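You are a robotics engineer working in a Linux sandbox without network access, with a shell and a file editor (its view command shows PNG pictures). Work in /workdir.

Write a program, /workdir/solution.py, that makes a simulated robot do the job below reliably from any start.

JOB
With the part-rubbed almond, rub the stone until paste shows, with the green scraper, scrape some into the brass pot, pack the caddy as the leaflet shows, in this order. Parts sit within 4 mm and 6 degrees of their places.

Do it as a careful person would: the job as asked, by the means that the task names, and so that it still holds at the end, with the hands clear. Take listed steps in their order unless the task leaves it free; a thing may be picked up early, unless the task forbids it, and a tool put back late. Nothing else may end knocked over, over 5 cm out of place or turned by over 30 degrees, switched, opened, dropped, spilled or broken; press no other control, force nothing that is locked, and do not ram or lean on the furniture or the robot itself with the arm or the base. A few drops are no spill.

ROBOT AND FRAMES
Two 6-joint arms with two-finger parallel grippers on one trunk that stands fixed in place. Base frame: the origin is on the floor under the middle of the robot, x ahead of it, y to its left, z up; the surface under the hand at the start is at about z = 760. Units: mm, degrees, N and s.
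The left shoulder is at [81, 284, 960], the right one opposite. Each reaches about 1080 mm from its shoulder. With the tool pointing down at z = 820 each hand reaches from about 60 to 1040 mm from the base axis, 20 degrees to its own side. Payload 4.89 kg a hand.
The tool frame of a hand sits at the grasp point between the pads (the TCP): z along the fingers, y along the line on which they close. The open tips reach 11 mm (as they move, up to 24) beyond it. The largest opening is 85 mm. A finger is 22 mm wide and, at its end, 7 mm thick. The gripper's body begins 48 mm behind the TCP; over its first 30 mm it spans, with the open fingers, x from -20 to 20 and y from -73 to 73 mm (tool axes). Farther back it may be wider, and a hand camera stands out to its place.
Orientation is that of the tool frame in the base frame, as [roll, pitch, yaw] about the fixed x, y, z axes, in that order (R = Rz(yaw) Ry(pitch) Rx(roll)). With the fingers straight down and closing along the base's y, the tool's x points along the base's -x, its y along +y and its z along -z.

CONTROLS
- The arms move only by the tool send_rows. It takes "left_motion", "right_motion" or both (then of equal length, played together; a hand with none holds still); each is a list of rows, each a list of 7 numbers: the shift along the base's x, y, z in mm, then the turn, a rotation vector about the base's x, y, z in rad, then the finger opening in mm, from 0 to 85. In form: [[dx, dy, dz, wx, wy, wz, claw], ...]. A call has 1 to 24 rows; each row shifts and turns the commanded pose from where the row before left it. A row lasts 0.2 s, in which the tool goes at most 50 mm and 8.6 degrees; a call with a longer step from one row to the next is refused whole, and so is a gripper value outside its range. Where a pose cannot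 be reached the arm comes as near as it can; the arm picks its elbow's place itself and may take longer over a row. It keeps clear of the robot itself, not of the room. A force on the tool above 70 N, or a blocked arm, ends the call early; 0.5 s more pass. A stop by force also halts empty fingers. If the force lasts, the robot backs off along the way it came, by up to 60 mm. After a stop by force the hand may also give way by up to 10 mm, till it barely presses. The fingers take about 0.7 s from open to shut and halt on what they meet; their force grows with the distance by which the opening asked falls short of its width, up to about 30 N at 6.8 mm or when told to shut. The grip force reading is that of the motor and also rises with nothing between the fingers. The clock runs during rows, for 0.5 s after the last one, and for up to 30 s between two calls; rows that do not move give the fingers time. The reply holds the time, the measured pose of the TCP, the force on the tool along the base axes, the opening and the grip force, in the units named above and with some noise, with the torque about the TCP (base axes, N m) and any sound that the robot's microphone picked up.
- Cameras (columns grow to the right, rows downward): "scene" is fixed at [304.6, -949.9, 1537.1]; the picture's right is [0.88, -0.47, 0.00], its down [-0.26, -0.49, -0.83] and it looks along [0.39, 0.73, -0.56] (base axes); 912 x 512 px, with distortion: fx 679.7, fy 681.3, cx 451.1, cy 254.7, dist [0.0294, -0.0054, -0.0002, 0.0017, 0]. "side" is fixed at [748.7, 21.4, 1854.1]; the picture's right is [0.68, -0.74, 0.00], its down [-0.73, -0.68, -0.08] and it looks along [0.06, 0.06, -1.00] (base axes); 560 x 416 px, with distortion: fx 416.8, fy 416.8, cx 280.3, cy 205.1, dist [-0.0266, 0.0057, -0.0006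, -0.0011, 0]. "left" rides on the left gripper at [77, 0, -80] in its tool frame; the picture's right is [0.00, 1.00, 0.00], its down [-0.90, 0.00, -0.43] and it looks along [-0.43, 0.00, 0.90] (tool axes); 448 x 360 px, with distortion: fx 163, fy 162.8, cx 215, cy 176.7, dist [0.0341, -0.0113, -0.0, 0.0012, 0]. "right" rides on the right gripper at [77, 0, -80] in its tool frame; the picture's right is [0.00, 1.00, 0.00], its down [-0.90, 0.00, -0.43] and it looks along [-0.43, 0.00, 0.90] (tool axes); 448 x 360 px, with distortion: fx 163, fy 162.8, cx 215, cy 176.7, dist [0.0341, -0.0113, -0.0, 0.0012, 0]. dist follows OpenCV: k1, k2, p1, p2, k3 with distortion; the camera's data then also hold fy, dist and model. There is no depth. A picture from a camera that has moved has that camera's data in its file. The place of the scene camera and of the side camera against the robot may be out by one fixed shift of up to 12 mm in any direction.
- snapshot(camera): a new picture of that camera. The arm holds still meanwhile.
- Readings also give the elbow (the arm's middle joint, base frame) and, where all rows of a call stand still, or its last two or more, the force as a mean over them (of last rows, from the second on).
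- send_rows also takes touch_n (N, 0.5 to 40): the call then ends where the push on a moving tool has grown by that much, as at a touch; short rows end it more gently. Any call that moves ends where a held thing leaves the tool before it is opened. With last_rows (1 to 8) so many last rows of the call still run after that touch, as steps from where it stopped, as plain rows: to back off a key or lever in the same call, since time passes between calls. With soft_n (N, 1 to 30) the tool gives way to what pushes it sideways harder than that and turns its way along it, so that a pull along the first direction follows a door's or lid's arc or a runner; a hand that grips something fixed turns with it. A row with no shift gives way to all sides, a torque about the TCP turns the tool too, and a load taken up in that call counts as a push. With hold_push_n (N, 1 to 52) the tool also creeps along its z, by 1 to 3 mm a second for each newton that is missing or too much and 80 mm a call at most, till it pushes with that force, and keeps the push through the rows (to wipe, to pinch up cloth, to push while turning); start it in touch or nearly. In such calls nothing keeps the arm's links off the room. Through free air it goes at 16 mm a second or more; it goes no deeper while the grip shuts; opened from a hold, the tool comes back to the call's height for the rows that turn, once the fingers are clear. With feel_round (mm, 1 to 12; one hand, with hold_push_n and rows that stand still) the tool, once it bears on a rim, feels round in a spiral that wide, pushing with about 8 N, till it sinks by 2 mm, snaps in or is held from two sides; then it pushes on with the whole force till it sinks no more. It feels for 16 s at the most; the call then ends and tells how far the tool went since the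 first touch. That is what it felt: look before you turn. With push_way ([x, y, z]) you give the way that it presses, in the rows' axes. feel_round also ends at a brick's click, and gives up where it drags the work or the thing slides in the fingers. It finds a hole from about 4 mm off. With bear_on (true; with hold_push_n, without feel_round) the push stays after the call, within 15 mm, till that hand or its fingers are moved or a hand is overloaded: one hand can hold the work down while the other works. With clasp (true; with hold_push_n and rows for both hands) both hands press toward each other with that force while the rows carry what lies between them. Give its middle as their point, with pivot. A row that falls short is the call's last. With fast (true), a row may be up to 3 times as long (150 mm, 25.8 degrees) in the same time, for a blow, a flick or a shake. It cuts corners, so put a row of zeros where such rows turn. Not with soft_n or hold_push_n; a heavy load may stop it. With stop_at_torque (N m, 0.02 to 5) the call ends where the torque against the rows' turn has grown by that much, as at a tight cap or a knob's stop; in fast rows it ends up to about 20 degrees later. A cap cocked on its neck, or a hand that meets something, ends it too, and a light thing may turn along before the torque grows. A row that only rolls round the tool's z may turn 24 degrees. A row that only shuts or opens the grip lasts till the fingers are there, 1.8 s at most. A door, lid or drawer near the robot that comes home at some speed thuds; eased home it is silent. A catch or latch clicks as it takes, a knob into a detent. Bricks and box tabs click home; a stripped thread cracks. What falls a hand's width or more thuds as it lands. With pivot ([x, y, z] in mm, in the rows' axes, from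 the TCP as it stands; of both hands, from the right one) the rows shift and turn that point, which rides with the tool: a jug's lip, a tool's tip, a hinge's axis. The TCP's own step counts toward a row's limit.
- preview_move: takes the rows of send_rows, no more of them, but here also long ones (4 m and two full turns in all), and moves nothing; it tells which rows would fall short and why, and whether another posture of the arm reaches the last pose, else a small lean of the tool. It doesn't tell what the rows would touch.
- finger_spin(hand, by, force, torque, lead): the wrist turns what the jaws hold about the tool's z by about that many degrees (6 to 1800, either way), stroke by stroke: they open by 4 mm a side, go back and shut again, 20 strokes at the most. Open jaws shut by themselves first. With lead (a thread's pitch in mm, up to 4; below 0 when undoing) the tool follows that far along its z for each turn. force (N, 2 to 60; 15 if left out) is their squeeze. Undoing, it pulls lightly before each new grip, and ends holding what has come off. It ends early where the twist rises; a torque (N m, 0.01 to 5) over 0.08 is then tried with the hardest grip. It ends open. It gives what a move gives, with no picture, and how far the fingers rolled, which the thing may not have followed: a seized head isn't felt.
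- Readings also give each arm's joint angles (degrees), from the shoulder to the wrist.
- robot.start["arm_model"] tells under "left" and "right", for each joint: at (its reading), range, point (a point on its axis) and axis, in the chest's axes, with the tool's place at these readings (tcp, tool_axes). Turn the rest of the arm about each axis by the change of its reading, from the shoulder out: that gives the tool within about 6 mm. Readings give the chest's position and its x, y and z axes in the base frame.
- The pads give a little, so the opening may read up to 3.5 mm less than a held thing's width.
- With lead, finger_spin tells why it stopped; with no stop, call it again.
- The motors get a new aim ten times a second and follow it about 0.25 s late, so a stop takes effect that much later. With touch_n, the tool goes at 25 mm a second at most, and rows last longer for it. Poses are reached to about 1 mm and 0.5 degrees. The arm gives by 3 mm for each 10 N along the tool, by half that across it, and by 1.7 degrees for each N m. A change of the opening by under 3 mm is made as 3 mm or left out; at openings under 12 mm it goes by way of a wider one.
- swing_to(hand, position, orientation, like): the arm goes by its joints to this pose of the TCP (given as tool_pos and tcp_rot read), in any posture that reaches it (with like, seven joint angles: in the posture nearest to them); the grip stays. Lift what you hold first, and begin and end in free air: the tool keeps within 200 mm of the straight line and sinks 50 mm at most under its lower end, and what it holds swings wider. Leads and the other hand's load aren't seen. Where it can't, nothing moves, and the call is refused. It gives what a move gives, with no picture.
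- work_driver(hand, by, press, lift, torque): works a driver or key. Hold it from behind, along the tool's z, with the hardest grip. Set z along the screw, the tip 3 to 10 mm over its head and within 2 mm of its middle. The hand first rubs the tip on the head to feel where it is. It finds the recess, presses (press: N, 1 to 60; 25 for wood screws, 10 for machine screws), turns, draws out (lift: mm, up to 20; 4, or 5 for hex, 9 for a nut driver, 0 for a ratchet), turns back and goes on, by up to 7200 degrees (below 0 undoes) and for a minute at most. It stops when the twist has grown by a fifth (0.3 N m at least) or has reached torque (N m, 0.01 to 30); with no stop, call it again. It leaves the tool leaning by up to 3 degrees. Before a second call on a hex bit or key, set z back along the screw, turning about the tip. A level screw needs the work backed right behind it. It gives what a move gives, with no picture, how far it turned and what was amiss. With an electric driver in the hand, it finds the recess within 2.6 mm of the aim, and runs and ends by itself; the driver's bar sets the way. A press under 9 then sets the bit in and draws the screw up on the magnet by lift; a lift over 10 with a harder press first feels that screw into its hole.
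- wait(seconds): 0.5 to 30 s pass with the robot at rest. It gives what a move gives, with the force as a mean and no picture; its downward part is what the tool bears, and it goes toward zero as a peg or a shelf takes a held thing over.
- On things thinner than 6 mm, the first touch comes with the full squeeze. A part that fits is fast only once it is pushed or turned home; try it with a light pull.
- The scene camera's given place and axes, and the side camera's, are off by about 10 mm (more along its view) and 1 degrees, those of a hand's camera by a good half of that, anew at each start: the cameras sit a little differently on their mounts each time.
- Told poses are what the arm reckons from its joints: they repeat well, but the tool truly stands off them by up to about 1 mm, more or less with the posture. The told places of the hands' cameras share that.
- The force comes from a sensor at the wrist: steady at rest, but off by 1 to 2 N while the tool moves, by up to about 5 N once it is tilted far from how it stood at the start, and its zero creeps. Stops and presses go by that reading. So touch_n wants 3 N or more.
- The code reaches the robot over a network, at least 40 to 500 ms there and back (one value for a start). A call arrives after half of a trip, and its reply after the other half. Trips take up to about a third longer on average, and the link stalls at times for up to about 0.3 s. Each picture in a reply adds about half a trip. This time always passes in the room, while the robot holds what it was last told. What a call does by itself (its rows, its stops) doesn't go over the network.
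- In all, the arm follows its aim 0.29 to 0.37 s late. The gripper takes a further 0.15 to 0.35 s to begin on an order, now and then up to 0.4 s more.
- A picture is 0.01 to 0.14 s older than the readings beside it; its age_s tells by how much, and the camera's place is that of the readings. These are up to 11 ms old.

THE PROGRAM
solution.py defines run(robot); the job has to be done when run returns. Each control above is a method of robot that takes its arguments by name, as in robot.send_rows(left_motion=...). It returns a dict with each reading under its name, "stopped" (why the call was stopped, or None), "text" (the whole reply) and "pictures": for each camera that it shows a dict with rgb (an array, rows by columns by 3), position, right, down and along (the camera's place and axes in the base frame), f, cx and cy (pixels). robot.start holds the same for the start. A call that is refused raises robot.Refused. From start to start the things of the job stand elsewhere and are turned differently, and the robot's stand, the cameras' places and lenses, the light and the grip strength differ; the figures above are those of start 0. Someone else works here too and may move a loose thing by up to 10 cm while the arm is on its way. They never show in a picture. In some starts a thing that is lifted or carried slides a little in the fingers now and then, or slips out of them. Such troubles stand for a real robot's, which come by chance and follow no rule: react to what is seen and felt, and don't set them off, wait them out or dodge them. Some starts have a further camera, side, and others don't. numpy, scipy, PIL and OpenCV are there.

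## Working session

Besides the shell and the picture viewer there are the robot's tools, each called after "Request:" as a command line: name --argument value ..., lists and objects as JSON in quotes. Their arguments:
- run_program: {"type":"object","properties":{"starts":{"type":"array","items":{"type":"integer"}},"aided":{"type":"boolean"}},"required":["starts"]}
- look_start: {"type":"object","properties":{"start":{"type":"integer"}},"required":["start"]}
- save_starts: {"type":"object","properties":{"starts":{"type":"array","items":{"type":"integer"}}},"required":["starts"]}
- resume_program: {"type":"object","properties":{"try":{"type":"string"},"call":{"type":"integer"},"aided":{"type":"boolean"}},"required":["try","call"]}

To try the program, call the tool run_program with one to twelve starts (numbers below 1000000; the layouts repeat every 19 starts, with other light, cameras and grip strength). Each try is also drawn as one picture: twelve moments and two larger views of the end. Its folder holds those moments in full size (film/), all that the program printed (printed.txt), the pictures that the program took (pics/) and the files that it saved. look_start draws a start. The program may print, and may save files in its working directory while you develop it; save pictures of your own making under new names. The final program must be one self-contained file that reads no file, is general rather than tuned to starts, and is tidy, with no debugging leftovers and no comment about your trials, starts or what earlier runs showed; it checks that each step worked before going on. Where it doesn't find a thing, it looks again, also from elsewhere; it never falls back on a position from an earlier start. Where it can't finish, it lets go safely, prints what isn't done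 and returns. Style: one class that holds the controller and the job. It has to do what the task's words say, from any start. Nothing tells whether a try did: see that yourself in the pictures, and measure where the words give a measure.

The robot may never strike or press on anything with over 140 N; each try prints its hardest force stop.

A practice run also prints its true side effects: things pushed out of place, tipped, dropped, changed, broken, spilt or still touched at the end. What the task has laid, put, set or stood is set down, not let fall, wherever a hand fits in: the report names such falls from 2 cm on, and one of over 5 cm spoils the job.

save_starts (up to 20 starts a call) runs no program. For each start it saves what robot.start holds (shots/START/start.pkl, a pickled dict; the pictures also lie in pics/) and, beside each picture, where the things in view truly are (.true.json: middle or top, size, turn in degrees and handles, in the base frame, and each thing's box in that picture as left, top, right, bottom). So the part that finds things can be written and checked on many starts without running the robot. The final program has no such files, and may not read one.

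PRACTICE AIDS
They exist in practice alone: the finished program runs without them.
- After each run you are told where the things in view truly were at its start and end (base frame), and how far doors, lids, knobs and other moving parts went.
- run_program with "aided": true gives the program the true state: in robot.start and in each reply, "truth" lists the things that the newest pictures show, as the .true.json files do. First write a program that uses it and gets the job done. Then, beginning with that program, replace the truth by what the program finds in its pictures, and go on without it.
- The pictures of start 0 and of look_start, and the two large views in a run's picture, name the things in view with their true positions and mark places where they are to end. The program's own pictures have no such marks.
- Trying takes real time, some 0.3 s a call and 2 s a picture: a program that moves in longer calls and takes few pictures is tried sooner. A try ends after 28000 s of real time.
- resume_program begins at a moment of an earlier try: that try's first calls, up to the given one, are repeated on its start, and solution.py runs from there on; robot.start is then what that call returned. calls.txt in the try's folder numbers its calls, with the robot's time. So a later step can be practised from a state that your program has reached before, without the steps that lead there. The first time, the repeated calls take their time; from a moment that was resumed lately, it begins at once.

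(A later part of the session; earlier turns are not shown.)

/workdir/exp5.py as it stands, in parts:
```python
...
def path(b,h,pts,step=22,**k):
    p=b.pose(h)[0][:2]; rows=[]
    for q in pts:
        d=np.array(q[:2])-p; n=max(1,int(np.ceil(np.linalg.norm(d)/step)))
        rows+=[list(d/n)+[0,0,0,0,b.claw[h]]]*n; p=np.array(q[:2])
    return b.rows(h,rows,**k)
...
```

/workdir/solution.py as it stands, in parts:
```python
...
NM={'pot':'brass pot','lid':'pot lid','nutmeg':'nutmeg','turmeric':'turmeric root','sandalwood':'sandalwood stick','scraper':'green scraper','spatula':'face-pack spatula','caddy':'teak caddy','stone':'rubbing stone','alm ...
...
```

Request:
run_program --starts '[1,7,14,3,0,2,5,9,12,13,17,18]' --aided true

```text
start 1: the program ran to its end; ended at 181 s after 98 calls; force stops 0; side effects: none; picture: runs/041_start1/film.png
truly, at the start (base frame, mm): part-rubbed almond middle [973.0, 1.0, 779.0], turned 157.0 degrees; rubbing stone middle [974.0, 16.0, 769.0], turned -81.0 degrees; green scraper middle [736.0, 148.0, 767.0], turned -174.0 degrees; brass pot middle [899.0, -197.0, 773.0], turned -91.0 degrees; teak caddy middle [758.0, -52.0, 769.0], turned -90.0 degrees; face-pack spatula middle [769.0, -372.0, 764.0], turned 163.0 degrees; sandalwood stick middle [716.0, 233.0, 768.0], turned -10.0 degrees; turmeric root middle [742.0, 297.0, 767.0], turned 19.0 degrees; nutmeg middle [722.0, 349.0, 769.0], turned 7.0 degrees; pot lid middle [848.0, -283.0, 773.0], turned -81.0 degrees; almond middle [856.0, 332.0, 764.0], turned 36.0 degrees; almond middle [895.0, 253.0, 768.0], turned 111.0 degrees; almond middle [867.0, 185.0, 764.0], turned -44.0 degrees; almond middle [911.0, 267.0, 768.0], turned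 86.0 degrees; wide steel bowl middle [910.0, 251.0, 776.0], turned -84.0 degrees; almond middle [912.0, 237.0, 768.0], turned -64.0 degrees
truly, at the end (base frame, mm): part-rubbed almond middle [986.0, -4.0, 779.0], turned 125.0 degrees; rubbing stone middle [974.0, 16.0, 769.0], turned -81.0 degrees; green scraper middle [736.0, 148.0, 767.0], turned -174.0 degrees; brass pot middle [899.0, -197.0, 773.0], turned -91.0 degrees; teak caddy middle [758.0, -52.0, 769.0], turned -90.0 degrees; face-pack spatula middle [769.0, -372.0, 764.0], turned 163.0 degrees; sandalwood stick middle [716.0, 233.0, 768.0], turned -10.0 degrees; turmeric root middle [742.0, 297.0, 767.0], turned 19.0 degrees; nutmeg middle [722.0, 349.0, 769.0], turned 7.0 degrees; pot lid middle [848.0, -283.0, 773.0], turned -81.0 degrees
trouble 58 the almond does not go along with the fingertips
trouble 91 the almond does not go along with the fingertips
trouble 94 the almond lies out of reach
trouble 97 the almond lies out of reach

start 7: the program ran to its end; ended at 370 s after 147 calls; force stops 0; side effects: none; picture: runs/041_start7/film.png
truly, at the start (base frame, mm): part-rubbed almond middle [909.0, -246.0, 779.0], turned 129.0 degrees; rubbing stone middle [916.0, -234.0, 769.0], turned -109.0 degrees; green scraper middle [667.0, 4.0, 767.0], turned -3.0 degrees; brass pot middle [844.0, -373.0, 773.0], turned -104.0 degrees; teak caddy middle [655.0, -200.0, 769.0], turned -127.0 degrees; face-pack spatula middle [645.0, -519.0, 764.0], turned -169.0 degrees; sandalwood stick middle [694.0, 57.0, 768.0], turned 150.0 degrees; turmeric root middle [708.0, 131.0, 767.0], turned 19.0 degrees; nutmeg middle [736.0, 189.0, 769.0], turned -18.0 degrees; pot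 lid middle [703.0, -422.0, 773.0], turned -95.0 degrees; small steel bowl middle [831.0, -475.0, 775.0], turned -96.0 degrees; almond middle [854.0, 142.0, 764.0], turned 24.0 degrees; almond middle [833.0, -4.0, 764.0], turned -56.0 degrees
truly, at the end (base frame, mm): part-rubbed almond middle [906.0, -276.0, 779.0], turned -155.0 degrees; rubbing stone middle [895.0, -243.0, 769.0], turned -103.0 degrees; green scraper middle [668.0, 3.0, 767.0], turned -3.0 degrees; brass pot middle [855.0, -376.0, 773.0], turned -102.0 degrees; teak caddy middle [655.0, -200.0, 769.0], turned -127.0 degrees; face-pack spatula middle [645.0, -519.0, 764.0], turned -169.0 degrees; sandalwood stick middle [694.0, 57.0, 768.0], turned 150.0 degrees; turmeric root middle [708.0, 131.0, 767.0], turned 19.0 degrees; nutmeg middle [736.0, 189.0, 769.0], turned -18.0 degrees; pot lid middle [703.0, -422.0, 773.0], turned -95.0 degrees; right table drawer middle [658.0, -516.0, 645.0], slid to 0.0 (shut 0.0, open 300.0); small steel bowl middle [831.0, -475.0, 775.0], turned -96.0 degrees; teaspoon middle [827.0, -606.0, 767.0], turned -10.0 degrees
truly, parts that move: right table drawer slides from 0 (shut) to 300 (open) mm: 0 at the start, 0 to 0 on the way, 0 at the end

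start 14: the program ran to its end; ended at 275 s after 141 calls; force stops 0; side effects: none; picture: runs/041_start14/film.png
truly, at the start (base frame, mm): part-rubbed almond middle [924.0, -33.0, 779.0], turned 116.0 degrees; rubbing stone middle [934.0, -22.0, 769.0], turned -122.0 degrees; green scraper middle [645.0, 119.0, 767.0], turned 168.0 degrees; brass pot middle [808.0, -229.0, 773.0], turned -96.0 degrees; teak caddy middle [675.0, -73.0, 769.0], turned -89.0 degrees; face-pack spatula middle [703.0, -404.0, 764.0], turned 4.0 degrees; sandalwood stick middle [652.0, 184.0, 768.0], turned 178.0 degrees; turmeric root middle [688.0, 270.0, 767.0], turned 11.0 degrees; nutmeg middle [720.0, 310.0, 769.0], turned 12.0 degrees; pot lid middle [703.0, -315.0, 773.0], turned -95.0 degrees; almond middle [811.0, 292.0, 764.0], turned 32.0 degrees; almond middle [843.0, 210.0, 768.0], turned 107.0 degrees; almond middle [810.0, 145.0, 764.0], turned -48.0 degrees; wide steel bowl middle [858.0, 207.0, 776.0], turned -88.0 degrees; almond middle [861.0, 223.0, 768.0], turned 82.0 degrees; almond middle [859.0, 193.0, 768.0], turned -68.0 degrees
truly, at the end (base frame, mm): part-rubbed almond middle [946.0, -34.0, 779.0], turned 122.0 degrees; rubbing stone middle [935.0, -23.0, 769.0], turned -122.0 degrees; green scraper middle [645.0, 119.0, 767.0], turned 168.0 degrees; brass pot middle [808.0, -229.0, 773.0], turned -96.0 degrees; teak caddy middle [675.0, -73.0, 769.0], turned -89.0 degrees; face-pack spatula middle [703.0, -404.0, 764.0], turned 4.0 degrees; sandalwood stick middle [652.0, 184.0, 768.0], turned 178.0 degrees; turmeric root middle [688.0, 270.0, 767.0], turned 11.0 degrees; nutmeg middle [720.0, 310.0, 769.0], turned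 12.0 degrees; pot lid middle [703.0, -315.0, 773.0], turned -95.0 degrees
truly, parts that move: right table drawer slides from 0 (shut) to 300 (open) mm: 0 at the start, 0 to 0 on the way, 0 at the end; left table drawer slides from 0 (shut) to 300 (open) mm: 0 at the start, 0 to 0 on the way, 0 at the end
trouble 54 the almond does not go along with the fingertips
trouble 80 the stone is nowhere to be seen
trouble 106 the stone is nowhere to be seen
trouble 140 the almond does not go along with the fingertips

start 3: the program ran to its end; ended at 309 s after 155 calls; force stops 0; side effects: none; picture: runs/041_start3/film.png
truly, at the start (base frame, mm): part-rubbed almond middle [887.0, -77.0, 779.0], turned 121.0 degrees; rubbing stone middle [896.0, -65.0, 769.0], turned -117.0 degrees; green scraper middle [672.0, 77.0, 767.0], turned 172.0 degrees; brass pot middle [805.0, -251.0, 773.0], turned -83.0 degrees; teak caddy middle [659.0, -120.0, 769.0], turned -106.0 degrees; face-pack spatula middle [574.0, -424.0, 764.0], turned -93.0 degrees; sandalwood stick middle [688.0, 165.0, 768.0], turned 15.0 degrees; turmeric root middle [704.0, 234.0, 767.0], turned -3.0 degrees; nutmeg middle [685.0, 288.0, 769.0], turned 12.0 degrees; pot lid middle [695.0, -333.0, 773.0], turned -84.0 degrees; almond middle [798.0, 101.0, 764.0], turned -55.0 degrees; almond middle [816.0, 247.0, 764.0], turned 25.0 degrees; almond middle [838.0, 163.0, 768.0], turned 100.0 degrees; wide steel bowl middle [853.0, 158.0, 776.0], turned -95.0 degrees; almond middle [852.0, 144.0, 768.0], turned -75.0 degrees; almond middle [857.0, 173.0, 768.0], turned 75.0 degrees
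truly, at the end (base frame, mm): part-rubbed almond middle [938.0, -142.0, 766.0], turned -167.0 degrees; rubbing stone middle [920.0, -87.0, 769.0], turned -117.0 degrees; green scraper middle [674.0, -393.0, 767.0], turned -178.0 degrees; brass pot middle [805.0, -251.0, 773.0], turned -83.0 degrees; teak caddy middle [659.0, -120.0, 769.0], turned -106.0 degrees; face-pack spatula middle [574.0, -424.0, 764.0], turned -93.0 degrees; sandalwood stick middle [688.0, 165.0, 768.0], turned 15.0 degrees; turmeric root middle [704.0, 234.0, 767.0], turned -3.0 degrees; nutmeg middle [685.0, 288.0, 769.0], turned 12.0 degrees; pot lid middle [695.0, -333.0, 773.0], turned -84.0 degrees; sponge middle [792.0, -745.0, 776.0]; lid middle [845.0, -589.0, 800.0], turned -95.0 degrees; right table drawer middle [636.0, -416.0, 645.0], slid to 0.0 (shut 0.0, open 300.0); little glass jar middle [845.0, -589.0, 781.0], turned -95.0 degrees; teaspoon middle [807.0, -501.0, 767.0], turned -9.0 degrees
truly, parts that move: right table drawer slides from 0 (shut) to 300 (open) mm: 0 at the start, 0 to 0 on the way, 0 at the end; left table drawer slides from 0 (shut) to 300 (open) mm: 0 at the start, 0 to 0 on the way, 0 at the end
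trouble 72 the almond is not where it was
trouble 98 the stone is nowhere to be seen
trouble 120 the scraper slipped out of the fingers
trouble 148 the stone is nowhere to be seen

start 0: the program ran to its end; ended at 408 s after 226 calls; force stops 0; side effects: turmeric broken; picture: runs/041_start0/film.png
truly, at the start (base frame, mm): part-rubbed almond middle [961.0, 70.0, 779.0], turned 171.0 degrees; rubbing stone middle [958.0, 85.0, 769.0], turned -67.0 degrees; green scraper middle [708.0, 241.0, 767.0], turned 0.0 degrees; brass pot middle [893.0, -111.0, 773.0], turned -72.0 degrees; teak caddy middle [707.0, 11.0, 769.0], turned -106.0 degrees; face-pack spatula middle [695.0, -299.0, 764.0], turned 83.0 degrees; sandalwood stick middle [670.0, 304.0, 768.0], turned 15.0 degrees; turmeric root middle [709.0, 370.0, 767.0], turned 26.0 degrees; nutmeg middle [697.0, 415.0, 769.0], turned -7.0 degrees; pot lid middle [798.0, -243.0, 773.0], turned -61.0 degrees; small steel bowl middle [905.0, -219.0, 775.0], turned -87.0 degrees; almond middle [832.0, 394.0, 764.0], turned 33.0 degrees; almond middle [833.0, 247.0, 764.0], turned -47.0 degrees; left table drawer middle [711.0, 343.0, 645.0], slid to 0.0 (shut 0.0, open 300.0)
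truly, at the end (base frame, mm): part-rubbed almond middle [961.0, 70.0, 779.0], turned 171.0 degrees; rubbing stone middle [958.0, 85.0, 769.0], turned -67.0 degrees; green scraper middle [730.0, 85.0, 777.0], turned -106.0 degrees; brass pot middle [690.0, -97.0, 783.0], turned -72.0 degrees; teak caddy middle [707.0, 11.0, 769.0], turned -106.0 degrees; face-pack spatula middle [767.0, 72.0, 774.0], turned -105.0 degrees; sandalwood stick middle [697.0, 112.0, 778.0], turned -106.0 degrees; turmeric root middle [671.0, 17.0, 777.0], turned -105.0 degrees; nutmeg middle [723.0, -36.0, 779.0], turned -105.0 degrees; pot lid middle [689.0, -97.0, 803.0], turned -61.0 degrees
truly, parts that move: left table drawer slides from 0 (shut) to 300 (open) mm: 0 at the start, 0 to 0 on the way, 0 at the end; right table drawer slides from 0 (shut) to 300 (open) mm: 0 at the start, 0 to 0 on the way, 0 at the end; kitchen scale tare button slides from 0 (shut) to 2 (open) mm: -0 at the start, -0 to -0 on the way, -0 at the end
trouble 182 the caddy cannot be made out
trouble 225 the spatula is nowhere to be seen

start 2: the program ran to its end; ended at 403 s after 186 calls; force stops 0; side effects: turmeric broken; nutmeg broken; picture: runs/041_start2/film.png
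truly, at the start (base frame, mm): part-rubbed almond middle [874.0, -19.0, 779.0], turned -175.0 degrees; rubbing stone middle [868.0, -6.0, 769.0], turned -53.0 degrees; green scraper middle [632.0, 135.0, 767.0], turned -14.0 degrees; brass pot middle [783.0, -191.0, 773.0], turned -80.0 degrees; teak caddy middle [608.0, -102.0, 769.0], turned 71.0 degrees; face-pack spatula middle [721.0, -397.0, 764.0], turned -4.0 degrees; sandalwood stick middle [646.0, 201.0, 768.0], turned 11.0 degrees; turmeric root middle [590.0, 239.0, 767.0], turned 23.0 degrees; nutmeg middle [620.0, 295.0, 769.0], turned -27.0 degrees; pot lid middle [687.0, -313.0, 773.0], turned -86.0 degrees; almond middle [732.0, 291.0, 764.0], turned 37.0 degrees; almond middle [771.0, 212.0, 768.0], turned 112.0 degrees; wide steel bowl middle [787.0, 210.0, 776.0], turned -83.0 degrees; almond middle [788.0, 226.0, 768.0], turned 87.0 degrees; almond middle [744.0, 143.0, 764.0], turned -43.0 degrees; almond middle [789.0, 196.0, 768.0], turned -63.0 degrees
truly, at the end (base frame, mm): part-rubbed almond middle [874.0, -19.0, 779.0], turned -175.0 degrees; rubbing stone middle [868.0, -6.0, 769.0], turned -53.0 degrees; green scraper middle [632.0, 135.0, 767.0], turned -14.0 degrees; brass pot middle [631.0, 6.0, 783.0], turned -80.0 degrees; teak caddy middle [608.0, -102.0, 769.0], turned 71.0 degrees; face-pack spatula middle [721.0, -397.0, 764.0], turned -4.0 degrees; sandalwood stick middle [646.0, 201.0, 768.0], turned 11.0 degrees; turmeric root middle [590.0, 239.0, 767.0], turned 23.0 degrees; nutmeg middle [620.0, 295.0, 769.0], turned -27.0 degrees; pot lid middle [631.0, 6.0, 803.0], turned -86.0 degrees; hand mirror middle [744.0, 532.0, 766.0], turned -75.0 degrees
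truly, parts that move: kitchen scale tare button slides from 0 (shut) to 2 (open) mm: -0 at the start, -0 to -0 on the way, -0 at the end; right table drawer slides from 0 (shut) to 300 (open) mm: 0 at the start, 0 to 0 on the way, 0 at the end
trouble 71 the fingers did not close on the nutmeg
trouble 129 the nutmeg is nowhere to be seen
trouble 143 the fingers did not close on the turmeric
trouble 185 the turmeric is nowhere to be seen

start 5: the program ran to its end; ended at 403 s after 230 calls; force stops 0; side effects: turmeric broken; nutmeg broken; picture: runs/041_start5/film.png
truly, at the start (base frame, mm): part-rubbed almond middle [900.0, -176.0, 779.0], turned 122.0 degrees; rubbing stone middle [908.0, -164.0, 769.0], turned -116.0 degrees; green scraper middle [720.0, 11.0, 767.0], turned 1.0 degrees; brass pot middle [804.0, -363.0, 773.0], turned -68.0 degrees; teak caddy middle [628.0, -182.0, 769.0], turned 105.0 degrees; face-pack spatula middle [598.0, -519.0, 764.0], turned 154.0 degrees; sandalwood stick middle [699.0, 73.0, 768.0], turned -21.0 degrees; turmeric root middle [741.0, 133.0, 767.0], turned 7.0 degrees; nutmeg middle [696.0, 188.0, 769.0], turned -30.0 degrees; pot lid middle [688.0, -416.0, 773.0], turned -111.0 degrees; small steel bowl middle [817.0, -458.0, 775.0], turned -96.0 degrees; right table drawer middle [644.0, -501.0, 645.0], slid to 0.0 (shut 0.0, open 300.0); teaspoon middle [814.0, -588.0, 767.0], turned -10.0 degrees; almond middle [813.0, 14.0, 764.0], turned -56.0 degrees; almond middle [834.0, 160.0, 764.0], turned 24.0 degrees; almond middle [855.0, 75.0, 768.0], turned 99.0 degrees
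truly, at the end (base frame, mm): part-rubbed almond middle [900.0, -176.0, 779.0], turned 122.0 degrees; rubbing stone middle [908.0, -164.0, 769.0], turned -116.0 degrees; green scraper middle [647.0, -257.0, 777.0], turned 105.0 degrees; brass pot middle [588.0, -80.0, 783.0], turned -69.0 degrees; teak caddy middle [628.0, -182.0, 769.0], turned 105.0 degrees; face-pack spatula middle [598.0, -519.0, 764.0], turned 154.0 degrees; sandalwood stick middle [688.0, -263.0, 778.0], turned 105.0 degrees; turmeric root middle [741.0, 134.0, 767.0], turned 6.0 degrees; nutmeg middle [696.0, 189.0, 769.0], turned -30.0 degrees; pot lid middle [587.0, -80.0, 803.0], turned -115.0 degrees; right table drawer middle [644.0, -501.0, 645.0], slid to 0.0 (shut 0.0, open 300.0); teaspoon middle [814.0, -588.0, 767.0], turned -10.0 degrees; small steel bowl middle [817.0, -458.0, 775.0], turned -96.0 degrees; lid middle [850.0, -677.0, 800.0], turned -96.0 degrees; little glass jar middle [850.0, -677.0, 781.0], turned -96.0 degrees
truly, parts that move: right table drawer slides from 0 (shut) to 300 (open) mm: 0 at the start, 0 to 0 on the way, 0 at the end; kitchen scale tare button slides from 0 (shut) to 2 (open) mm: -0 at the start, -0 to -0 on the way, -0 at the end; left table drawer slides from 0 (shut) to 300 (open) mm: 0 at the start, 0 to 0 on the way, 0 at the end
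trouble 53 the lid slipped out of the fingers
trouble 85 the fingers did not close on the nutmeg
trouble 137 the nutmeg is nowhere to be seen
trouble 146 the fingers did not close on the turmeric
trouble 186 the turmeric is nowhere to be seen

start 9: the program ran to its end; ended at 224 s after 164 calls; force stops 0; side effects: none; picture: runs/041_start9/film.png
truly, at the start (base frame, mm): part-rubbed almond middle [919.0, -46.0, 779.0], turned 133.0 degrees; rubbing stone middle [925.0, -33.0, 769.0], turned -105.0 degrees; green scraper middle [709.0, 105.0, 767.0], turned 167.0 degrees; brass pot middle [870.0, -246.0, 773.0], turned -111.0 degrees; teak caddy middle [686.0, -113.0, 769.0], turned -89.0 degrees; face-pack spatula middle [744.0, -419.0, 764.0], turned -29.0 degrees; sandalwood stick middle [700.0, 181.0, 768.0], turned 14.0 degrees; turmeric root middle [737.0, 249.0, 767.0], turned -12.0 degrees; nutmeg middle [734.0, 316.0, 769.0], turned -8.0 degrees; pot lid middle [731.0, -322.0, 773.0], turned -83.0 degrees; almond middle [833.0, 280.0, 764.0], turned 31.0 degrees; almond middle [864.0, 197.0, 768.0], turned 106.0 degrees; almond middle [830.0, 132.0, 764.0], turned -49.0 degrees; wide steel bowl middle [879.0, 194.0, 776.0], turned -89.0 degrees; almond middle [882.0, 210.0, 768.0], turned 81.0 degrees; almond middle [880.0, 180.0, 768.0], turned -69.0 degrees
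truly, at the end (base frame, mm): part-rubbed almond middle [919.0, -46.0, 779.0], turned 133.0 degrees; rubbing stone middle [925.0, -33.0, 769.0], turned -105.0 degrees; green scraper middle [687.0, -34.0, 777.0], turned -89.0 degrees; brass pot middle [701.0, -221.0, 783.0], turned -111.0 degrees; teak caddy middle [686.0, -113.0, 769.0], turned -89.0 degrees; face-pack spatula middle [726.0, -37.0, 774.0], turned -88.0 degrees; sandalwood stick middle [648.0, -17.0, 778.0], turned -89.0 degrees; turmeric root middle [650.0, -118.0, 777.0], turned -89.0 degrees; nutmeg middle [716.0, -152.0, 779.0], turned -92.0 degrees; pot lid middle [701.0, -220.0, 803.0], turned -82.0 degrees
truly, parts that move: right table drawer slides from 0 (shut) to 300 (open) mm: 0 at the start, 0 to 0 on the way, 0 at the end; left table drawer slides from 0 (shut) to 300 (open) mm: 0 at the start, 0 to 0 on the way, 0 at the end

start 12: the program ran to its end; ended at 406 s after 218 calls; force stops 0; side effects: turmeric broken; nutmeg broken; picture: runs/041_start12/film.png
truly, at the start (base frame, mm): part-rubbed almond middle [806.0, -218.0, 779.0], turned 145.0 degrees; rubbing stone middle [809.0, -204.0, 769.0], turned -93.0 degrees; green scraper middle [518.0, 16.0, 767.0], turned 95.0 degrees; brass pot middle [716.0, -367.0, 773.0], turned -85.0 degrees; teak caddy middle [561.0, -224.0, 769.0], turned -99.0 degrees; face-pack spatula middle [527.0, -519.0, 764.0], turned 95.0 degrees; sandalwood stick middle [608.0, 44.0, 768.0], turned 6.0 degrees; turmeric root middle [605.0, 128.0, 767.0], turned -15.0 degrees; nutmeg middle [582.0, 177.0, 769.0], turned 13.0 degrees; pot lid middle [620.0, -447.0, 773.0], turned -91.0 degrees; almond middle [700.0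, 4.0, 764.0], turned -52.0 degrees; almond middle [737.0, 67.0, 768.0], turned 103.0 degrees; almond middle [711.0, 151.0, 764.0], turned 28.0 degrees; small steel bowl middle [735.0, -466.0, 775.0], turned -92.0 degrees; wide steel bowl middle [753.0, 63.0, 776.0], turned -92.0 degrees; almond middle [752.0, 49.0, 768.0], turned -72.0 degrees
truly, at the end (base frame, mm): part-rubbed almond middle [806.0, -218.0, 779.0], turned 145.0 degrees; rubbing stone middle [809.0, -204.0, 769.0], turned -93.0 degrees; green scraper middle [575.0, -147.0, 777.0], turned -98.0 degrees; brass pot middle [556.0, -333.0, 783.0], turned -85.0 degrees; teak caddy middle [561.0, -224.0, 769.0], turned -99.0 degrees; face-pack spatula middle [613.0, -157.0, 774.0], turned -98.0 degrees; sandalwood stick middle [538.0, -124.0, 778.0], turned -99.0 degrees; turmeric root middle [524.0, -224.0, 777.0], turned -98.0 degrees; nutmeg middle [582.0, 177.0, 769.0], turned 13.0 degrees; pot lid middle [557.0, -334.0, 803.0], turned -91.0 degrees; small steel bowl middle [735.0, -466.0, 775.0], turned -92.0 degrees; teaspoon middle [741.0, -597.0, 767.0], turned -6.0 degrees; lid middle [784.0, -683.0, 800.0], turned -92.0 degrees; little glass jar middle [784.0, -683.0, 781.0], turned -92.0 degrees; sponge middle [738.0, -842.0, 776.0]; hand mirror middle [758.0, 388.0, 766.0], turned -84.0 degrees
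truly, parts that move: kitchen scale tare button slides from 0 (shut) to 2 (open) mm: -0 at the start, -0 to -0 on the way, -0 at the end
trouble 70 the fingers did not close on the nutmeg
trouble 76 a thing lies out of reach
trouble 167 the caddy cannot be made out
trouble 217 the spatula is nowhere to be seen

start 13: the program ran to its end; ended at 256 s after 165 calls; force stops 0; side effects: none; picture: runs/041_start13/film.png
truly, at the start (base frame, mm): part-rubbed almond middle [886.0, -120.0, 779.0], turned 136.0 degrees; rubbing stone middle [892.0, -106.0, 769.0], turned -102.0 degrees; green scraper middle [664.0, 46.0, 767.0], turned 155.0 degrees; brass pot middle [835.0, -297.0, 773.0], turned -98.0 degrees; teak caddy middle [643.0, -166.0, 769.0], turned -113.0 degrees; face-pack spatula middle [704.0, -491.0, 764.0], turned 0.0 degrees; sandalwood stick middle [676.0, 114.0, 768.0], turned 177.0 degrees; turmeric root middle [706.0, 183.0, 767.0], turned 5.0 degrees; nutmeg middle [699.0, 224.0, 769.0], turned -16.0 degrees; pot lid middle [699.0, -404.0, 773.0], turned -99.0 degrees; almond middle [790.0, 202.0, 764.0], turned 30.0 degrees; small steel bowl middle [837.0, -414.0, 775.0], turned -90.0 degrees; almond middle [820.0, 120.0, 768.0], turned 105.0 degrees; almond middle [838.0, 132.0, 768.0], turned 80.0 degrees; wide steel bowl middle [835.0, 116.0, 776.0], turned -90.0 degrees; almond middle [835.0, 102.0, 768.0], turned -70.0 degrees
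truly, at the end (base frame, mm): part-rubbed almond middle [886.0, -120.0, 779.0], turned 136.0 degrees; rubbing stone middle [892.0, -106.0, 769.0], turned -102.0 degrees; green scraper middle [676.0, -96.0, 777.0], turned -112.0 degrees; brass pot middle [612.0, -271.0, 783.0], turned -98.0 degrees; teak caddy middle [643.0, -166.0, 769.0], turned -113.0 degrees; face-pack spatula middle [709.0, -113.0, 774.0], turned -112.0 degrees; sandalwood stick middle [647.0, -64.0, 778.0], turned 67.0 degrees; turmeric root middle [608.0, -156.0, 777.0], turned -113.0 degrees; nutmeg middle [653.0, -216.0, 779.0], turned -113.0 degrees; pot lid middle [612.0, -272.0, 803.0], turned -99.0 degrees; right table drawer middle [669.0, -474.0, 645.0], slid to 0.0 (shut 0.0, open 300.0)
truly, parts that move: right table drawer slides from 0 (shut) to 300 (open) mm: 0 at the start, 0 to 0 on the way, 0 at the end

start 17: the program ran to its end; ended at 360 s after 184 calls; force stops 0; side effects: nutmeg broken; picture: runs/041_start17/film.png
truly, at the start (base frame, mm): part-rubbed almond middle [789.0, -202.0, 779.0], turned 149.0 degrees; rubbing stone middle [791.0, -188.0, 769.0], turned -89.0 degrees; green scraper middle [529.0, -42.0, 767.0], turned 14.0 degrees; brass pot middle [690.0, -403.0, 773.0], turned -92.0 degrees; teak caddy middle [582.0, -246.0, 769.0], turned -97.0 degrees; face-pack spatula middle [504.0, -569.0, 764.0], turned -110.0 degrees; sandalwood stick middle [592.0, 52.0, 768.0], turned 8.0 degrees; turmeric root middle [601.0, 101.0, 767.0], turned -5.0 degrees; nutmeg middle [579.0, 169.0, 769.0], turned -4.0 degrees; pot lid middle [584.0, -474.0, 773.0], turned -89.0 degrees; almond middle [713.0, 121.0, 764.0], turned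 26.0 degrees; small steel bowl middle [720.0, -497.0, 775.0], turned -94.0 degrees; almond middle [737.0, 36.0, 768.0], turned 101.0 degrees; almond middle [699.0, -26.0, 764.0], turned -54.0 degrees; wide steel bowl middle [753.0, 32.0, 776.0], turned -94.0 degrees; almond middle [757.0, 47.0, 768.0], turned 76.0 degrees
truly, at the end (base frame, mm): part-rubbed almond middle [789.0, -202.0, 779.0], turned 149.0 degrees; rubbing stone middle [791.0, -188.0, 769.0], turned -89.0 degrees; green scraper middle [595.0, -167.0, 777.0], turned -97.0 degrees; brass pot middle [580.0, -354.0, 783.0], turned -92.0 degrees; teak caddy middle [582.0, -246.0, 769.0], turned -97.0 degrees; face-pack spatula middle [632.0, -178.0, 774.0], turned -98.0 degrees; sandalwood stick middle [616.0, -320.0, 782.0], turned -69.0 degrees; turmeric root middle [545.0, -245.0, 777.0], turned -98.0 degrees; nutmeg middle [579.0, 170.0, 769.0], turned -5.0 degrees; pot lid middle [579.0, -355.0, 803.0], turned -89.0 degrees; small steel bowl middle [720.0, -497.0, 775.0], turned -94.0 degrees; teaspoon middle [722.0, -628.0, 767.0], turned -8.0 degrees; right table drawer middle [548.0, -547.0, 645.0], slid to 0.0 (shut 0.0, open 300.0); lid middle [761.0, -715.0, 800.0], turned -94.0 degrees; little glass jar middle [761.0, -715.0, 781.0], turned -94.0 degrees; sponge middle [711.0, -872.0, 776.0]
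truly, parts that move: right table drawer slides from 0 (shut) to 300 (open) mm: 0 at the start, 0 to 0 on the way, 0 at the end; left table drawer slides from 0 (shut) to 300 (open) mm: 0 at the start, 0 to 0 on the way, 0 at the end
trouble 73 the fingers did not close on the nutmeg
trouble 130 a thing lies out of reach
trouble 141 a thing lies out of reach

start 18: the program ran to its end; ended at 374 s after 233 calls; force stops 0; side effects: none; picture: runs/041_start18/film.png
truly, at the start (base frame, mm): part-rubbed almond middle [904.0, -156.0, 779.0], turned 144.0 degrees; rubbing stone middle [908.0, -142.0, 769.0], turned -94.0 degrees; green scraper middle [713.0, 49.0, 767.0], turned 1.0 degrees; brass pot middle [877.0, -282.0, 773.0], turned -103.0 degrees; teak caddy middle [720.0, -129.0, 769.0], turned -87.0 degrees; face-pack spatula middle [720.0, -485.0, 764.0], turned -96.0 degrees; sandalwood stick middle [734.0, 109.0, 768.0], turned 149.0 degrees; turmeric root middle [728.0, 169.0, 767.0], turned -7.0 degrees; nutmeg middle [735.0, 241.0, 769.0], turned -13.0 degrees; pot lid middle [724.0, -364.0, 773.0], turned -100.0 degrees; almond middle [823.0, 65.0, 764.0], turned -49.0 degrees; almond middle [826.0, 212.0, 764.0], turned 31.0 degrees; almond middle [857.0, 130.0, 768.0], turned 106.0 degrees; wide steel bowl middle [872.0, 127.0, 776.0], turned -89.0 degrees; almond middle [873.0, 113.0, 768.0], turned -69.0 degrees; almond middle [875.0, 143.0, 768.0], turned 81.0 degrees
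truly, at the end (base frame, mm): part-rubbed almond middle [904.0, -156.0, 779.0], turned 144.0 degrees; rubbing stone middle [908.0, -142.0, 769.0], turned -94.0 degrees; green scraper middle [719.0, -51.0, 777.0], turned -88.0 degrees; brass pot middle [738.0, -236.0, 783.0], turned -103.0 degrees; teak caddy middle [720.0, -129.0, 769.0], turned -87.0 degrees; face-pack spatula middle [758.0, -53.0, 774.0], turned -87.0 degrees; sandalwood stick middle [679.0, -36.0, 778.0], turned 92.0 degrees; turmeric root middle [683.0, -136.0, 777.0], turned -88.0 degrees; nutmeg middle [750.0, -166.0, 779.0], turned -87.0 degrees; pot lid middle [737.0, -237.0, 803.0], turned -99.0 degrees; right table drawer middle [714.0, -466.0, 645.0], slid to 0.0 (shut 0.0, open 300.0)
truly, parts that move: kitchen scale tare button slides from 0 (shut) to 2 (open) mm: -0 at the start, -0 to -0 on the way, -0 at the end; right table drawer slides from 0 (shut) to 300 (open) mm: 0 at the start, 0 to 0 on the way, 0 at the end; dial turns from 0 (shut) to 355 (open) degrees: 0 at the start, 0 to 0 on the way, 0 at the end
trouble 185 the caddy cannot be made out
trouble 232 the spatula is nowhere to be seen
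```

```bash
cd /workdir && for s in 0 2 5 9 12 13 17 18; do echo "== $s"; grep -E 'mount|PACKED|high|!!' runs/041_start$s/log.txt | sed -e 's/ foot / f/;s/ tilt / t/;s/ off //;s/the commanded pose.*//' | awk '/high/{h=$2;next} /PACKED/{print $0" h"h;next} {print}' | cut -c1-120; done
```

```text
== 0
  mount left [-1.8  2.  -7.  -0.3 -0.4  0.1] caddy[-1.  -0.1] yaw -0.4 f0.0 t0
  mount right [-2.5 -1.  -3.3 -0.1  0.2 -0.1] caddy[-0.7 -0. ] yaw -0.7 f0.0 t0
  PACKED pot[0.5 1.4] yaw 34.0 f0.0 t0 h0.3
  PACKED lid[0.8 0.5] yaw 45.0 f-2.0 t0 h-2.2
  PACKED nutmeg[0.8 0.3] yaw 1.0 f0.0 t0 h0.3
  PACKED turmeric[0.2 0.7] yaw 1.0 f0.0 t0 h0.1
  PACKED sandalwood[ 1.7 -0.5] yaw 0.0 f0.0 t0 h-0.5
  PACKED scraper[ 0.5 -0.3] yaw 0.0 f0.0 t0 h0.0
== 2
  mount left [-4.4  1.   1.3  0.4 -0.   0.6] caddy[-0.4 -0.9] yaw -0.3 f0.0 t0
  mount right [ 0.2 -3.  -4.9 -0.5 -0.6  0.8] caddy[-0.9 -0.9] yaw -0.1 f0.0 t0
  PACKED pot[0.7 1.1] yaw -150.0 f0.0 t0 h6.0
  PACKED lid[1.6 1.4] yaw -157.0 f-2.0 t0 h2.0
== 5
  mount left [ 0.2 -4.6 -6.2  0.4 -0.  -0.3] caddy[-0.6 -0.3] yaw -0.3 f0.0 t0
  mount right [ 3.  -4.   0.6 -0.3 -0.   0.4] caddy[-1.5 -0.4] yaw -0.3 f0.0 t0
  PACKED pot[0.9 0.2] yaw -174.0 f0.0 t0 h0.6
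  !! 53 [] stopped in row 1 (right hand): the held thing left the tool; 
  PACKED lid[1.1 1.2] yaw 140.0 f-2.0 t0 h-2.1
  PACKED sandalwood[2.2 0. ] yaw 0.0 f0.0 t0 h-0.1
  PACKED scraper[ 0.6 -0.9] yaw 0.0 f0.0 t0 h0.2
== 9
  mount left [ 3.5 -3.3  7.8  0.2  0.1  0.1] caddy[ 0.8 -1.5] yaw 0.1 f0.0 t0
  mount right [-3.4  6.2 -2.5 -0.3 -0.4 -0.8] caddy[ 1.3 -0.5] yaw -0.7 f0.0 t0
  PACKED pot[0.2 1.1] yaw -22.0 f0.0 t0 h0.1
  PACKED lid[-0.8  1.1] yaw 7.0 f-2.0 t0 h-2.2
  PACKED nutmeg[-0.5  1.3] yaw -3.0 f0.0 t0 h2.3
  PACKED turmeric[0.4 0.9] yaw 0.0 f0.0 t0 h0.1
  PACKED sandalwood[-0.6  0.7] yaw 0.0 f0.0 t0 h0.0
  PACKED scraper[-1.   0.4] yaw 0.0 f0.0 t0 h0.1
  PACKED spatula[-0.3  0.3] yaw 1.0 f0.0 t0 h0.2
== 12
  mount left [ 0.7  1.8 -5.4  0.6 -0.1 -0.4] caddy[-0.6  0.4] yaw -0.5 f0.0 t0
  mount right [-4.4 -2.  -2.9 -0.8 -0.1  0.1] caddy[-0.7 -0.2] yaw -0.6 f0.0 t0
  PACKED pot[0.4 0.1] yaw 14.0 f0.0 t0 h0.0
  PACKED lid[1.3 1.3] yaw 8.0 f-2.0 t0 h-1.9
  PACKED turmeric[1.8 0.5] yaw 1.0 f0.0 t0 h-0.2
  PACKED sandalwood[ 0.8 -1.4] yaw 0.0 f0.0 t0 h-1.4
  PACKED scraper[-0.2 -0.2] yaw 1.0 f0.0 t0 h-0.3
== 13
  mount left [-2.6  3.7 -2.2  0.3 -0.4  0.1] caddy[-0.5 -0.9] yaw -0.1 f0.0 t0
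  mount right [-2.1  2.8  8.8 -0.  -0.  -0.1] caddy[-0.7 -0.4] yaw -0.7 f0.0 t0
  PACKED pot[0.8 0.5] yaw 15.0 f0.0 t0 h0.2
  PACKED lid[1.7 0.9] yaw 14.0 f-2.0 t0 h-1.8
  PACKED nutmeg[2.1 0.7] yaw 0.0 f0.0 t0 h2.1
  PACKED turmeric[0.5 0.9] yaw 0.0 f0.0 t0 h0.2
  PACKED sandalwood[0.5 0.8] yaw -180.0 f0.0 t0 h-0.0
  PACKED scraper[0.7 1. ] yaw 1.0 f0.0 t0 h0.5
  PACKED spatula[ 0.4 -1. ] yaw 1.0 f0.0 t0 h0.1
== 17
  mount left [ 4.5 -0.5 -2.4 -0.2 -0.6  0.1] caddy[ 1.4 -0.6] yaw 0.6 f0.0 t0
  mount right [ 5.3 -0.2  3.5 -0.6  0.3 -0.3] caddy[ 1.2 -0.2] yaw 0.3 f0.0 t0
  PACKED pot[-0.6 -0.8] yaw 5.0 f0.0 t0 h0.2
  PACKED lid[-0.6 -0.8] yaw 8.0 f-2.0 t0 h-2.0
  PACKED nutmeg[-452.5  -81.7] yaw 92.0 f-10.0 t0 h6.8
  PACKED turmeric[-0.5  0.2] yaw -1.0 f0.0 t0 h-0.1
  PACKED scraper[-2.   1.3] yaw 0.0 f0.0 t0 h0.0
  PACKED spatula[1.4 0.3] yaw -1.0 f0.0 t0 h0.6
== 18
  mount left [ 2.7 -3.6  3.6  0.1 -0.5 -0.4] caddy[-0.4 -0.7] yaw 0.2 f0.0 t0
  mount right [  1.6  -4.4 -10.1  -0.4  -0.2  -0.4] caddy[ 0.1 -1.1] yaw 0.3 f0.0 t0
  PACKED pot[-0.2  0.4] yaw -16.0 f0.0 t0 h-0.2
  PACKED lid[ 0.7 -0.7] yaw -12.0 f-2.0 t0 h-1.9
  PACKED nutmeg[-1.5  0. ] yaw 0.0 f0.0 t0 h1.5
  PACKED turmeric[ 1.1 -0.3] yaw -1.0 f0.0 t0 h-0.3
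  PACKED sandalwood[1.  0.9] yaw 179.0 f0.0 t0 h0.2
  PACKED scraper[0.1 1.1] yaw -1.0 f0.0 t0 h5.2
```

```bash
cd /workdir && sed -n 5,32p runs/041_start1/log.txt | cut -c1-110; echo; sed -n 5,62p runs/041_start3/log.txt | cut -c1-110
```

```text
[23 t47] rub []
  found 28 stone off [ 2.  -1.8] yaw -81.0 foot -12.2 tilt 0 almond off [2.4 1.1] yaw -5.9 foot -0.2 tilt 0
   almond off [1.8 0.6] yaw -1.9 foot -0.2 tilt 0 left 12
     35 [974.9, 0.9, 811.0] [0.2, -0.1, 1.3] 9.0 0.1 
     36 [974.9, 0.8, 804.7] [0.2, -0.5, 2.0] 9.4 1.4 touch
     37 [967.1, 16.6, 803.5] [0.6, 0.1, 1.5] 9.0 0.1 
     38 [967.1, 16.7, 803.6] [0.4, 0.0, 1.4] 16.8 0.1 
     39 [966.9, 17.1, 815.2] [0.1, 0.0, 0.9] 16.8 0.0 
   almond off [ 1.7 -0.4] yaw 3.3 foot -0.2 tilt 0 left 12
     42 [974.6, 7.9, 812.0] [0.7, 0.5, 1.1] 7.4 0.1 
     43 [975.7, 7.8, 811.0] [1.5, 0.5, 0.8] 7.4 0.0 
     44 [975.0, 8.8, 811.3] [1.2, 0.0, 0.7] 7.4 0.0 
     45 [974.7, 8.6, 805.9] [0.3, 0.4, 2.1] 8.2 0.6 touch
     46 [965.9, 18.8, 805.5] [0.8, -0.2, 1.1] 7.4 0.0 
     47 [965.9, 18.9, 805.5] [0.7, -0.6, 1.1] 16.4 0.0 
     48 [965.7, 19.0, 816.8] [0.1, -0.2, 0.4] 16.4 0.0 
   almond off [0.8 0.2] yaw 1.7 foot -0.2 tilt 0 left 12
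     51 [976.1, 8.1, 811.2] [0.0, 0.2, 1.2] 9.4 0.1 
     52 [976.1, 8.2, 811.2] [-0.1, -0.4, 1.1] 9.4 0.1 
     53 [976.0, 8.4, 804.5] [1.6, 0.5, 3.0] 9.4 7.3 touch
     54 [966.0, 19.2, 803.2] [0.3, -0.3, 1.5] 8.2 0.0 
     55 [965.8, 17.9, 803.6] [0.4, -0.1, 1.4] 16.8 0.0 
     56 [965.7, 18.1, 815.0] [0.8, 0.3, 1.4] 16.8 0.1 
   almond off [0.6 0.5] yaw -0.8 foot -0.2 tilt 0 left 12
  FAIL 58 the almond does not go along with the fingertips
[59 t106] rub []
  found 61 stone off [ 1.6 -1.5] yaw -81.0 foot -12.2 tilt 0 almond off [0.9 1.2] yaw 2.6 foot -0.2 tilt 0
   almond off [1.3 0.2] yaw -3.0 foot -0.2 tilt 0 left 12

[23 t44] rub []
  found 26 stone off [ 0.6 -3.7] yaw -117.0 foot -12.2 tilt 0 almond off [0.2 1. ] yaw -3.4 foot -0.2 tilt 0
   almond off [0.8 0.6] yaw -2.3 foot -0.2 tilt 0 left 6
     34 [888.6, -77.9, 809.1] [-0.5, 0.0, 0.4] 8.1 0.0 
     35 [888.5, -78.2, 803.4] [0.0, -0.3, 0.7] 8.8 1.5 touch
     36 [891.2, -60.0, 803.5] [-0.1, -0.4, 3.1] 8.8 1.2 
     37 [891.2, -60.0, 802.2] [0.4, -0.2, 0.5] 16.4 0.0 
     38 [891.2, -60.0, 813.6] [0.2, 0.2, -0.1] 16.4 0.0 
   almond off [-2.3 -0.8] yaw 176.4 foot -0.2 tilt 0 left 6
[41 t78] steady ['left']
   almond off [-1.7 -0.7] yaw 175.3 foot -0.2 tilt 0 left 6
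     47 [889.7, -61.7, 809.6] [-0.1, 0.1, -0.2] 9.2 0.1 
     48 [891.2, -59.9, 809.1] [0.0, -0.1, 0.1] 9.2 0.0 
     49 [891.1, -59.9, 809.5] [0.2, -0.2, 0.0] 9.2 0.0 
     50 [891.2, -59.4, 804.1] [0.0, -0.1, 4.9] 7.5 0.0 touch
     51 [890.9, -60.4, 802.9] [-0.6, 0.8, 2.9] 8.8 1.7 
     52 [891.9, -61.5, 802.6] [0.7, -1.4, 2.4] 9.2 2.0 
     53 [890.8, -60.8, 802.5] [1.1, -0.5, 2.2] 9.2 2.8 
     54 [891.3, -60.9, 802.3] [0.5, -2.0, 2.5] 9.6 3.1 
     55 [891.9, -61.2, 801.7] [1.0, -2.6, 4.7] 10.0 4.2 
     56 [890.5, -59.9, 801.7] [0.7, -1.1, 2.8] 10.0 4.1 
     57 [891.7, -61.6, 801.6] [1.5, -1.8, 4.5] 10.4 4.5 
     58 [891.3, -61.4, 801.2] [0.3, -0.5, 0.3] 16.4 0.0 
     59 [891.3, -60.4, 812.2] [-0.3, 0.2, -0.5] 16.4 0.0 
   almond off [-1.8 -0.5] yaw 177.6 foot -0.2 tilt 0 left 6
     64 [897.7, -58.5, 810.5] [0.5, 0.3, 0.8] 8.8 0.1 
     65 [896.7, -56.9, 809.2] [0.4, -0.4, 0.2] 8.8 0.0 
     66 [896.7, -58.1, 810.6] [0.4, -0.6, 0.3] 8.8 0.1 
     67 [897.4, -58.7, 806.2] [0.2, -2.0, 4.8] 8.1 1.1 touch
     68 [916.1, -88.2, 803.2] [0.2, -0.2, 0.4] 7.5 0.2 
     69 [916.3, -87.8, 803.5] [0.3, -0.5, 0.9] 16.4 0.0 
     70 [915.7, -87.5, 814.9] [0.0, -0.4, 0.2] 16.4 0.1 
  FAIL 72 the almond is not where it was
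[73 t156] rub []
  FAIL 98 the stone is nowhere to be seen
[99 t211] fill_pot []
  found 103 pot off [-0.3 -0.2] yaw -83.0 foot 0.0 tilt 0 
[103 t216] pick ['scraper']
  found 105 scraper off [-0.7  1. ] yaw -0.3 foot 0.0 tilt 0 
[110 t225] scrape ['right', (0, -13, 13)]
  in hand scraper off [-0.5  0.2] yaw 0.1 foot 0.0 tilt 0
     111 [679.0, 76.8, 827.9] [0.3, -0.3, -0.4] 14.0 23.1 
     112 [891.7, -165.2, 870.2] [-0.2, -0.1, -0.1] 14.0 23.3 
     114 [683.2, -250.1, 1006.6] [0.2, 0.0, 0.3] 14.0 22.6 
     116 [684.0, 199.6, 1007.7] [-0.3, -0.7, -0.2] 14.0 22.7 
     118 [859.9, -150.4, 1030.4] [1.2, -0.4, 0.3] 14.0 22.5 
  !! 120 [] stopped in row 13 (right hand): the held thing left the tool; the commanded pose is now the measur
     120 [649.7, -433.2, 1013.9] [0.4, 0.5, 0.6] 0.0 18.8 touch
  FAIL 120 the scraper slipped out of the fingers
[121 t245] fill_pot []
  found 123 pot off [-0.3  0.1] yaw -83.0 foot 0.0 tilt 0 
[123 t249] pick ['scraper']
  found 127 scraper off [ 0.1 -0.2] yaw 0.2 foot 0.0 tilt 0 
[132 t267] scrape ['right', (0, -13, 13)]
  in hand scraper off [0.1 0.7] yaw 0.0 foot 0.0 tilt 0
     133 [681.3, -392.7, 828.8] [0.4, -0.3, 0.1] 14.0 23.1 
     134 [891.5, -164.5, 868.6] [-0.2, -0.3, 0.2] 14.0 22.8 
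     136 [683.5, -250.6, 1007.2] [0.3, 0.0, 0.3] 14.0 22.7 
```

```bash
cd /workdir && grep -A22 "pack \['sandalwood" runs/041_start17/log.txt | head -34 | cut -c1-120; cat > tmp/t10.py <<'E'
import sys,pickle,glob; sys.path.insert(0,'.')
from solution import *
for r in sys.argv[2:]:
    last=None
    for f in sorted(glob.glob(f'runs/{r}/v*.pkl')):
        p=pickle.load(open(f,'rb')); s=[(p['truth'][NM[n]]['centre'],p['truth'][NM[n]]['yaw']) for n in sys.argv[1].split(',') if NM[n] in p['truth']]
        if s!=last: print(r,f.split('/')[-1][:16],s)
        last=s
E
python3 tmp/t10.py stone,almond 041_start3 041_start7 041_start14; python3 tmp/t10.py sandalwood 041_start17; for s in 0 2 5 9 12 13 17 18; do echo -n "$s: "; awk '/in hand/{n=$3;getline; printf "%s %s/%s  ", n,$8,$9}' runs/041_start$s/log.txt; echo; done
```

```text
[120 t223] pack ['sandalwood']
[120 t223] pick ['sandalwood']
  FAIL 130 a thing lies out of reach
[131 t253] pack ['sandalwood']
[131 t253] pick ['sandalwood']
  FAIL 141 a thing lies out of reach
[142 t282] pack ['scraper']
[142 t282] pick ['scraper']
  found 144 scraper off [-1.  -0.6] yaw 0.5 foot 0.0 tilt 0 
   153 caddy off [1.1 0.1] yaw 0.7 foot 0.0 tilt 0
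  in hand scraper off [-0.   0.4] yaw 0.4 foot -0.2 tilt 0
     155 [595.4, -161.4, 809.3] [-0.4, -0.8, -0.2] 14.0 33.6 
     156 [596.2, -160.5, 810.3] [0.0, -0.3, -0.2] 14.0 33.7 
     157 [596.1, -160.4, 795.9] [0.5, -0.4, 0.4] 14.0 33.9 touch
  high 0.0
   163 caddy off [ 1.3 -0.3] yaw 0.4 foot 0.0 tilt 0
  PACKED scraper off [-2.   1.3] yaw 0.0 foot 0.0 tilt 0
[163 t317] pack ['spatula']
[163 t317] pick ['spatula']
  found 165 spatula off [ 1.  -0.5] yaw 0.2 foot 0.0 tilt 0 
   173 caddy off [ 0.3 -0.2] yaw 0.3 foot 0.0 tilt 0
  in hand spatula off [ 0.9 -0.1] yaw -0.1 foot -0.5 tilt 0
     175 [634.2, -168.7, 810.5] [0.0, -0.8, -0.4] 10.9 33.5 
     176 [633.3, -169.2, 809.2] [-0.4, -0.5, -0.4] 10.9 34.1 
     177 [633.5, -169.2, 796.5] [0.5, -0.7, 0.3] 10.9 33.9 touch
  high 0.6
041_start3 v003_locate_cadd [([896.0, -65.0, 769.0], -117.0), ([887.0, -77.0, 779.0], 121.0)]
041_start3 v040_see_almond. [([896.0, -65.0, 769.0], -117.0), ([889.0, -62.0, 779.0], -151.0)]
041_start3 v061_see_almond. [([897.0, -65.0, 769.0], -117.0), ([890.0, -63.0, 779.0], -149.0)]
041_start3 v072_see_almond. [([920.0, -87.0, 769.0], -117.0), ([938.0, -142.0, 766.0], -167.0)]
041_start7 v003_locate_cadd [([916.0, -234.0, 769.0], -109.0), ([909.0, -246.0, 779.0], 129.0)]
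041_start7 v039_see_almond. [([917.0, -233.0, 769.0], -109.0), ([912.0, -231.0, 779.0], -162.0)]
041_start7 v059_see_almond. [([916.0, -233.0, 769.0], -109.0), ([911.0, -233.0, 779.0], -157.0)]
041_start7 v070_see_almond. [([916.0, -233.0, 769.0], -109.0), ([924.0, -268.0, 779.0], -160.0)]
041_start7 v104_locate.pkl [([895.0, -243.0, 769.0], -103.0), ([906.0, -277.0, 779.0], -154.0)]
041_start7 v130_locate.pkl [([895.0, -243.0, 769.0], -103.0), ([906.0, -276.0, 779.0], -155.0)]
041_start14 v003_locate_cadd [([934.0, -22.0, 769.0], -122.0), ([924.0, -33.0, 779.0], 116.0)]
041_start14 v040_see_almond. [([934.0, -22.0, 769.0], -122.0), ([934.0, -25.0, 779.0], 129.0)]
041_start14 v047_see_almond. [([935.0, -23.0, 769.0], -122.0), ([941.0, -33.0, 779.0], 127.0)]
041_start14 v054_see_almond. [([935.0, -23.0, 769.0], -122.0), ([940.0, -32.0, 779.0], 127.0)]
041_start14 v125_see_almond. [([935.0, -23.0, 769.0], -122.0), ([942.0, -33.0, 779.0], 122.0)]
041_start14 v132_see_almond. [([935.0, -23.0, 769.0], -122.0), ([942.0, -30.0, 779.0], 127.0)]
041_start14 v140_see_almond. [([935.0, -23.0, 769.0], -122.0), ([946.0, -34.0, 779.0], 122.0)]
041_start17 v003_locate_cadd [([592.0, 52.0, 768.0], 8.0)]
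041_start17 v088_see_caddy.p [([594.0, -379.0, 837.0], -95.0)]
041_start17 v093_pack.pkl [([616.0, -320.0, 782.0], -69.0)]
0: pot 51.7/29.3  lid 14.1/29.7  nutmeg 16.0/29.6  turmeric 10.3/29.8  sandalwood 18.2/29.9  scraper 14.1/29.3  spatula 10.6/29.8  
2: pot 50.7/42.5  lid 14.0/43.1  
5: pot 52.0/42.6  lid 13.9/42.8  sandalwood 18.4/42.9  scraper 13.9/43.3  
9: pot 52.0/26.2  lid 13.9/25.4  nutmeg 16.3/25.8  turmeric 13.2/25.9  sandalwood 18.4/25.4  scraper 13.9/25.8  spatula 10.8/25.9  
12: pot 51.6/44.2  lid 14.0/45.0  turmeric 9.2/45.0  sandalwood 18.4/45.2  scraper 14.0/44.9  spatula 10.8/44.6  
13: pot 51.6/28.8  lid 13.6/28.8  nutmeg 16.8/28.9  turmeric 12.4/28.9  sandalwood 18.4/29.1  scraper 14.0/28.4  spatula 10.8/29.3  
17: pot 51.9/33.4  lid 14.0/34.0  nutmeg 17.9/34.0  turmeric 11.3/34.5  scraper 14.0/33.6  spatula 10.9/33.5  
18: pot 51.2/20.9  lid 14.0/21.1  nutmeg 18.9/20.8  turmeric 12.3/20.9  sandalwood 18.5/20.6  scraper 14.0/21.2  spatula 10.8/20.5  
```

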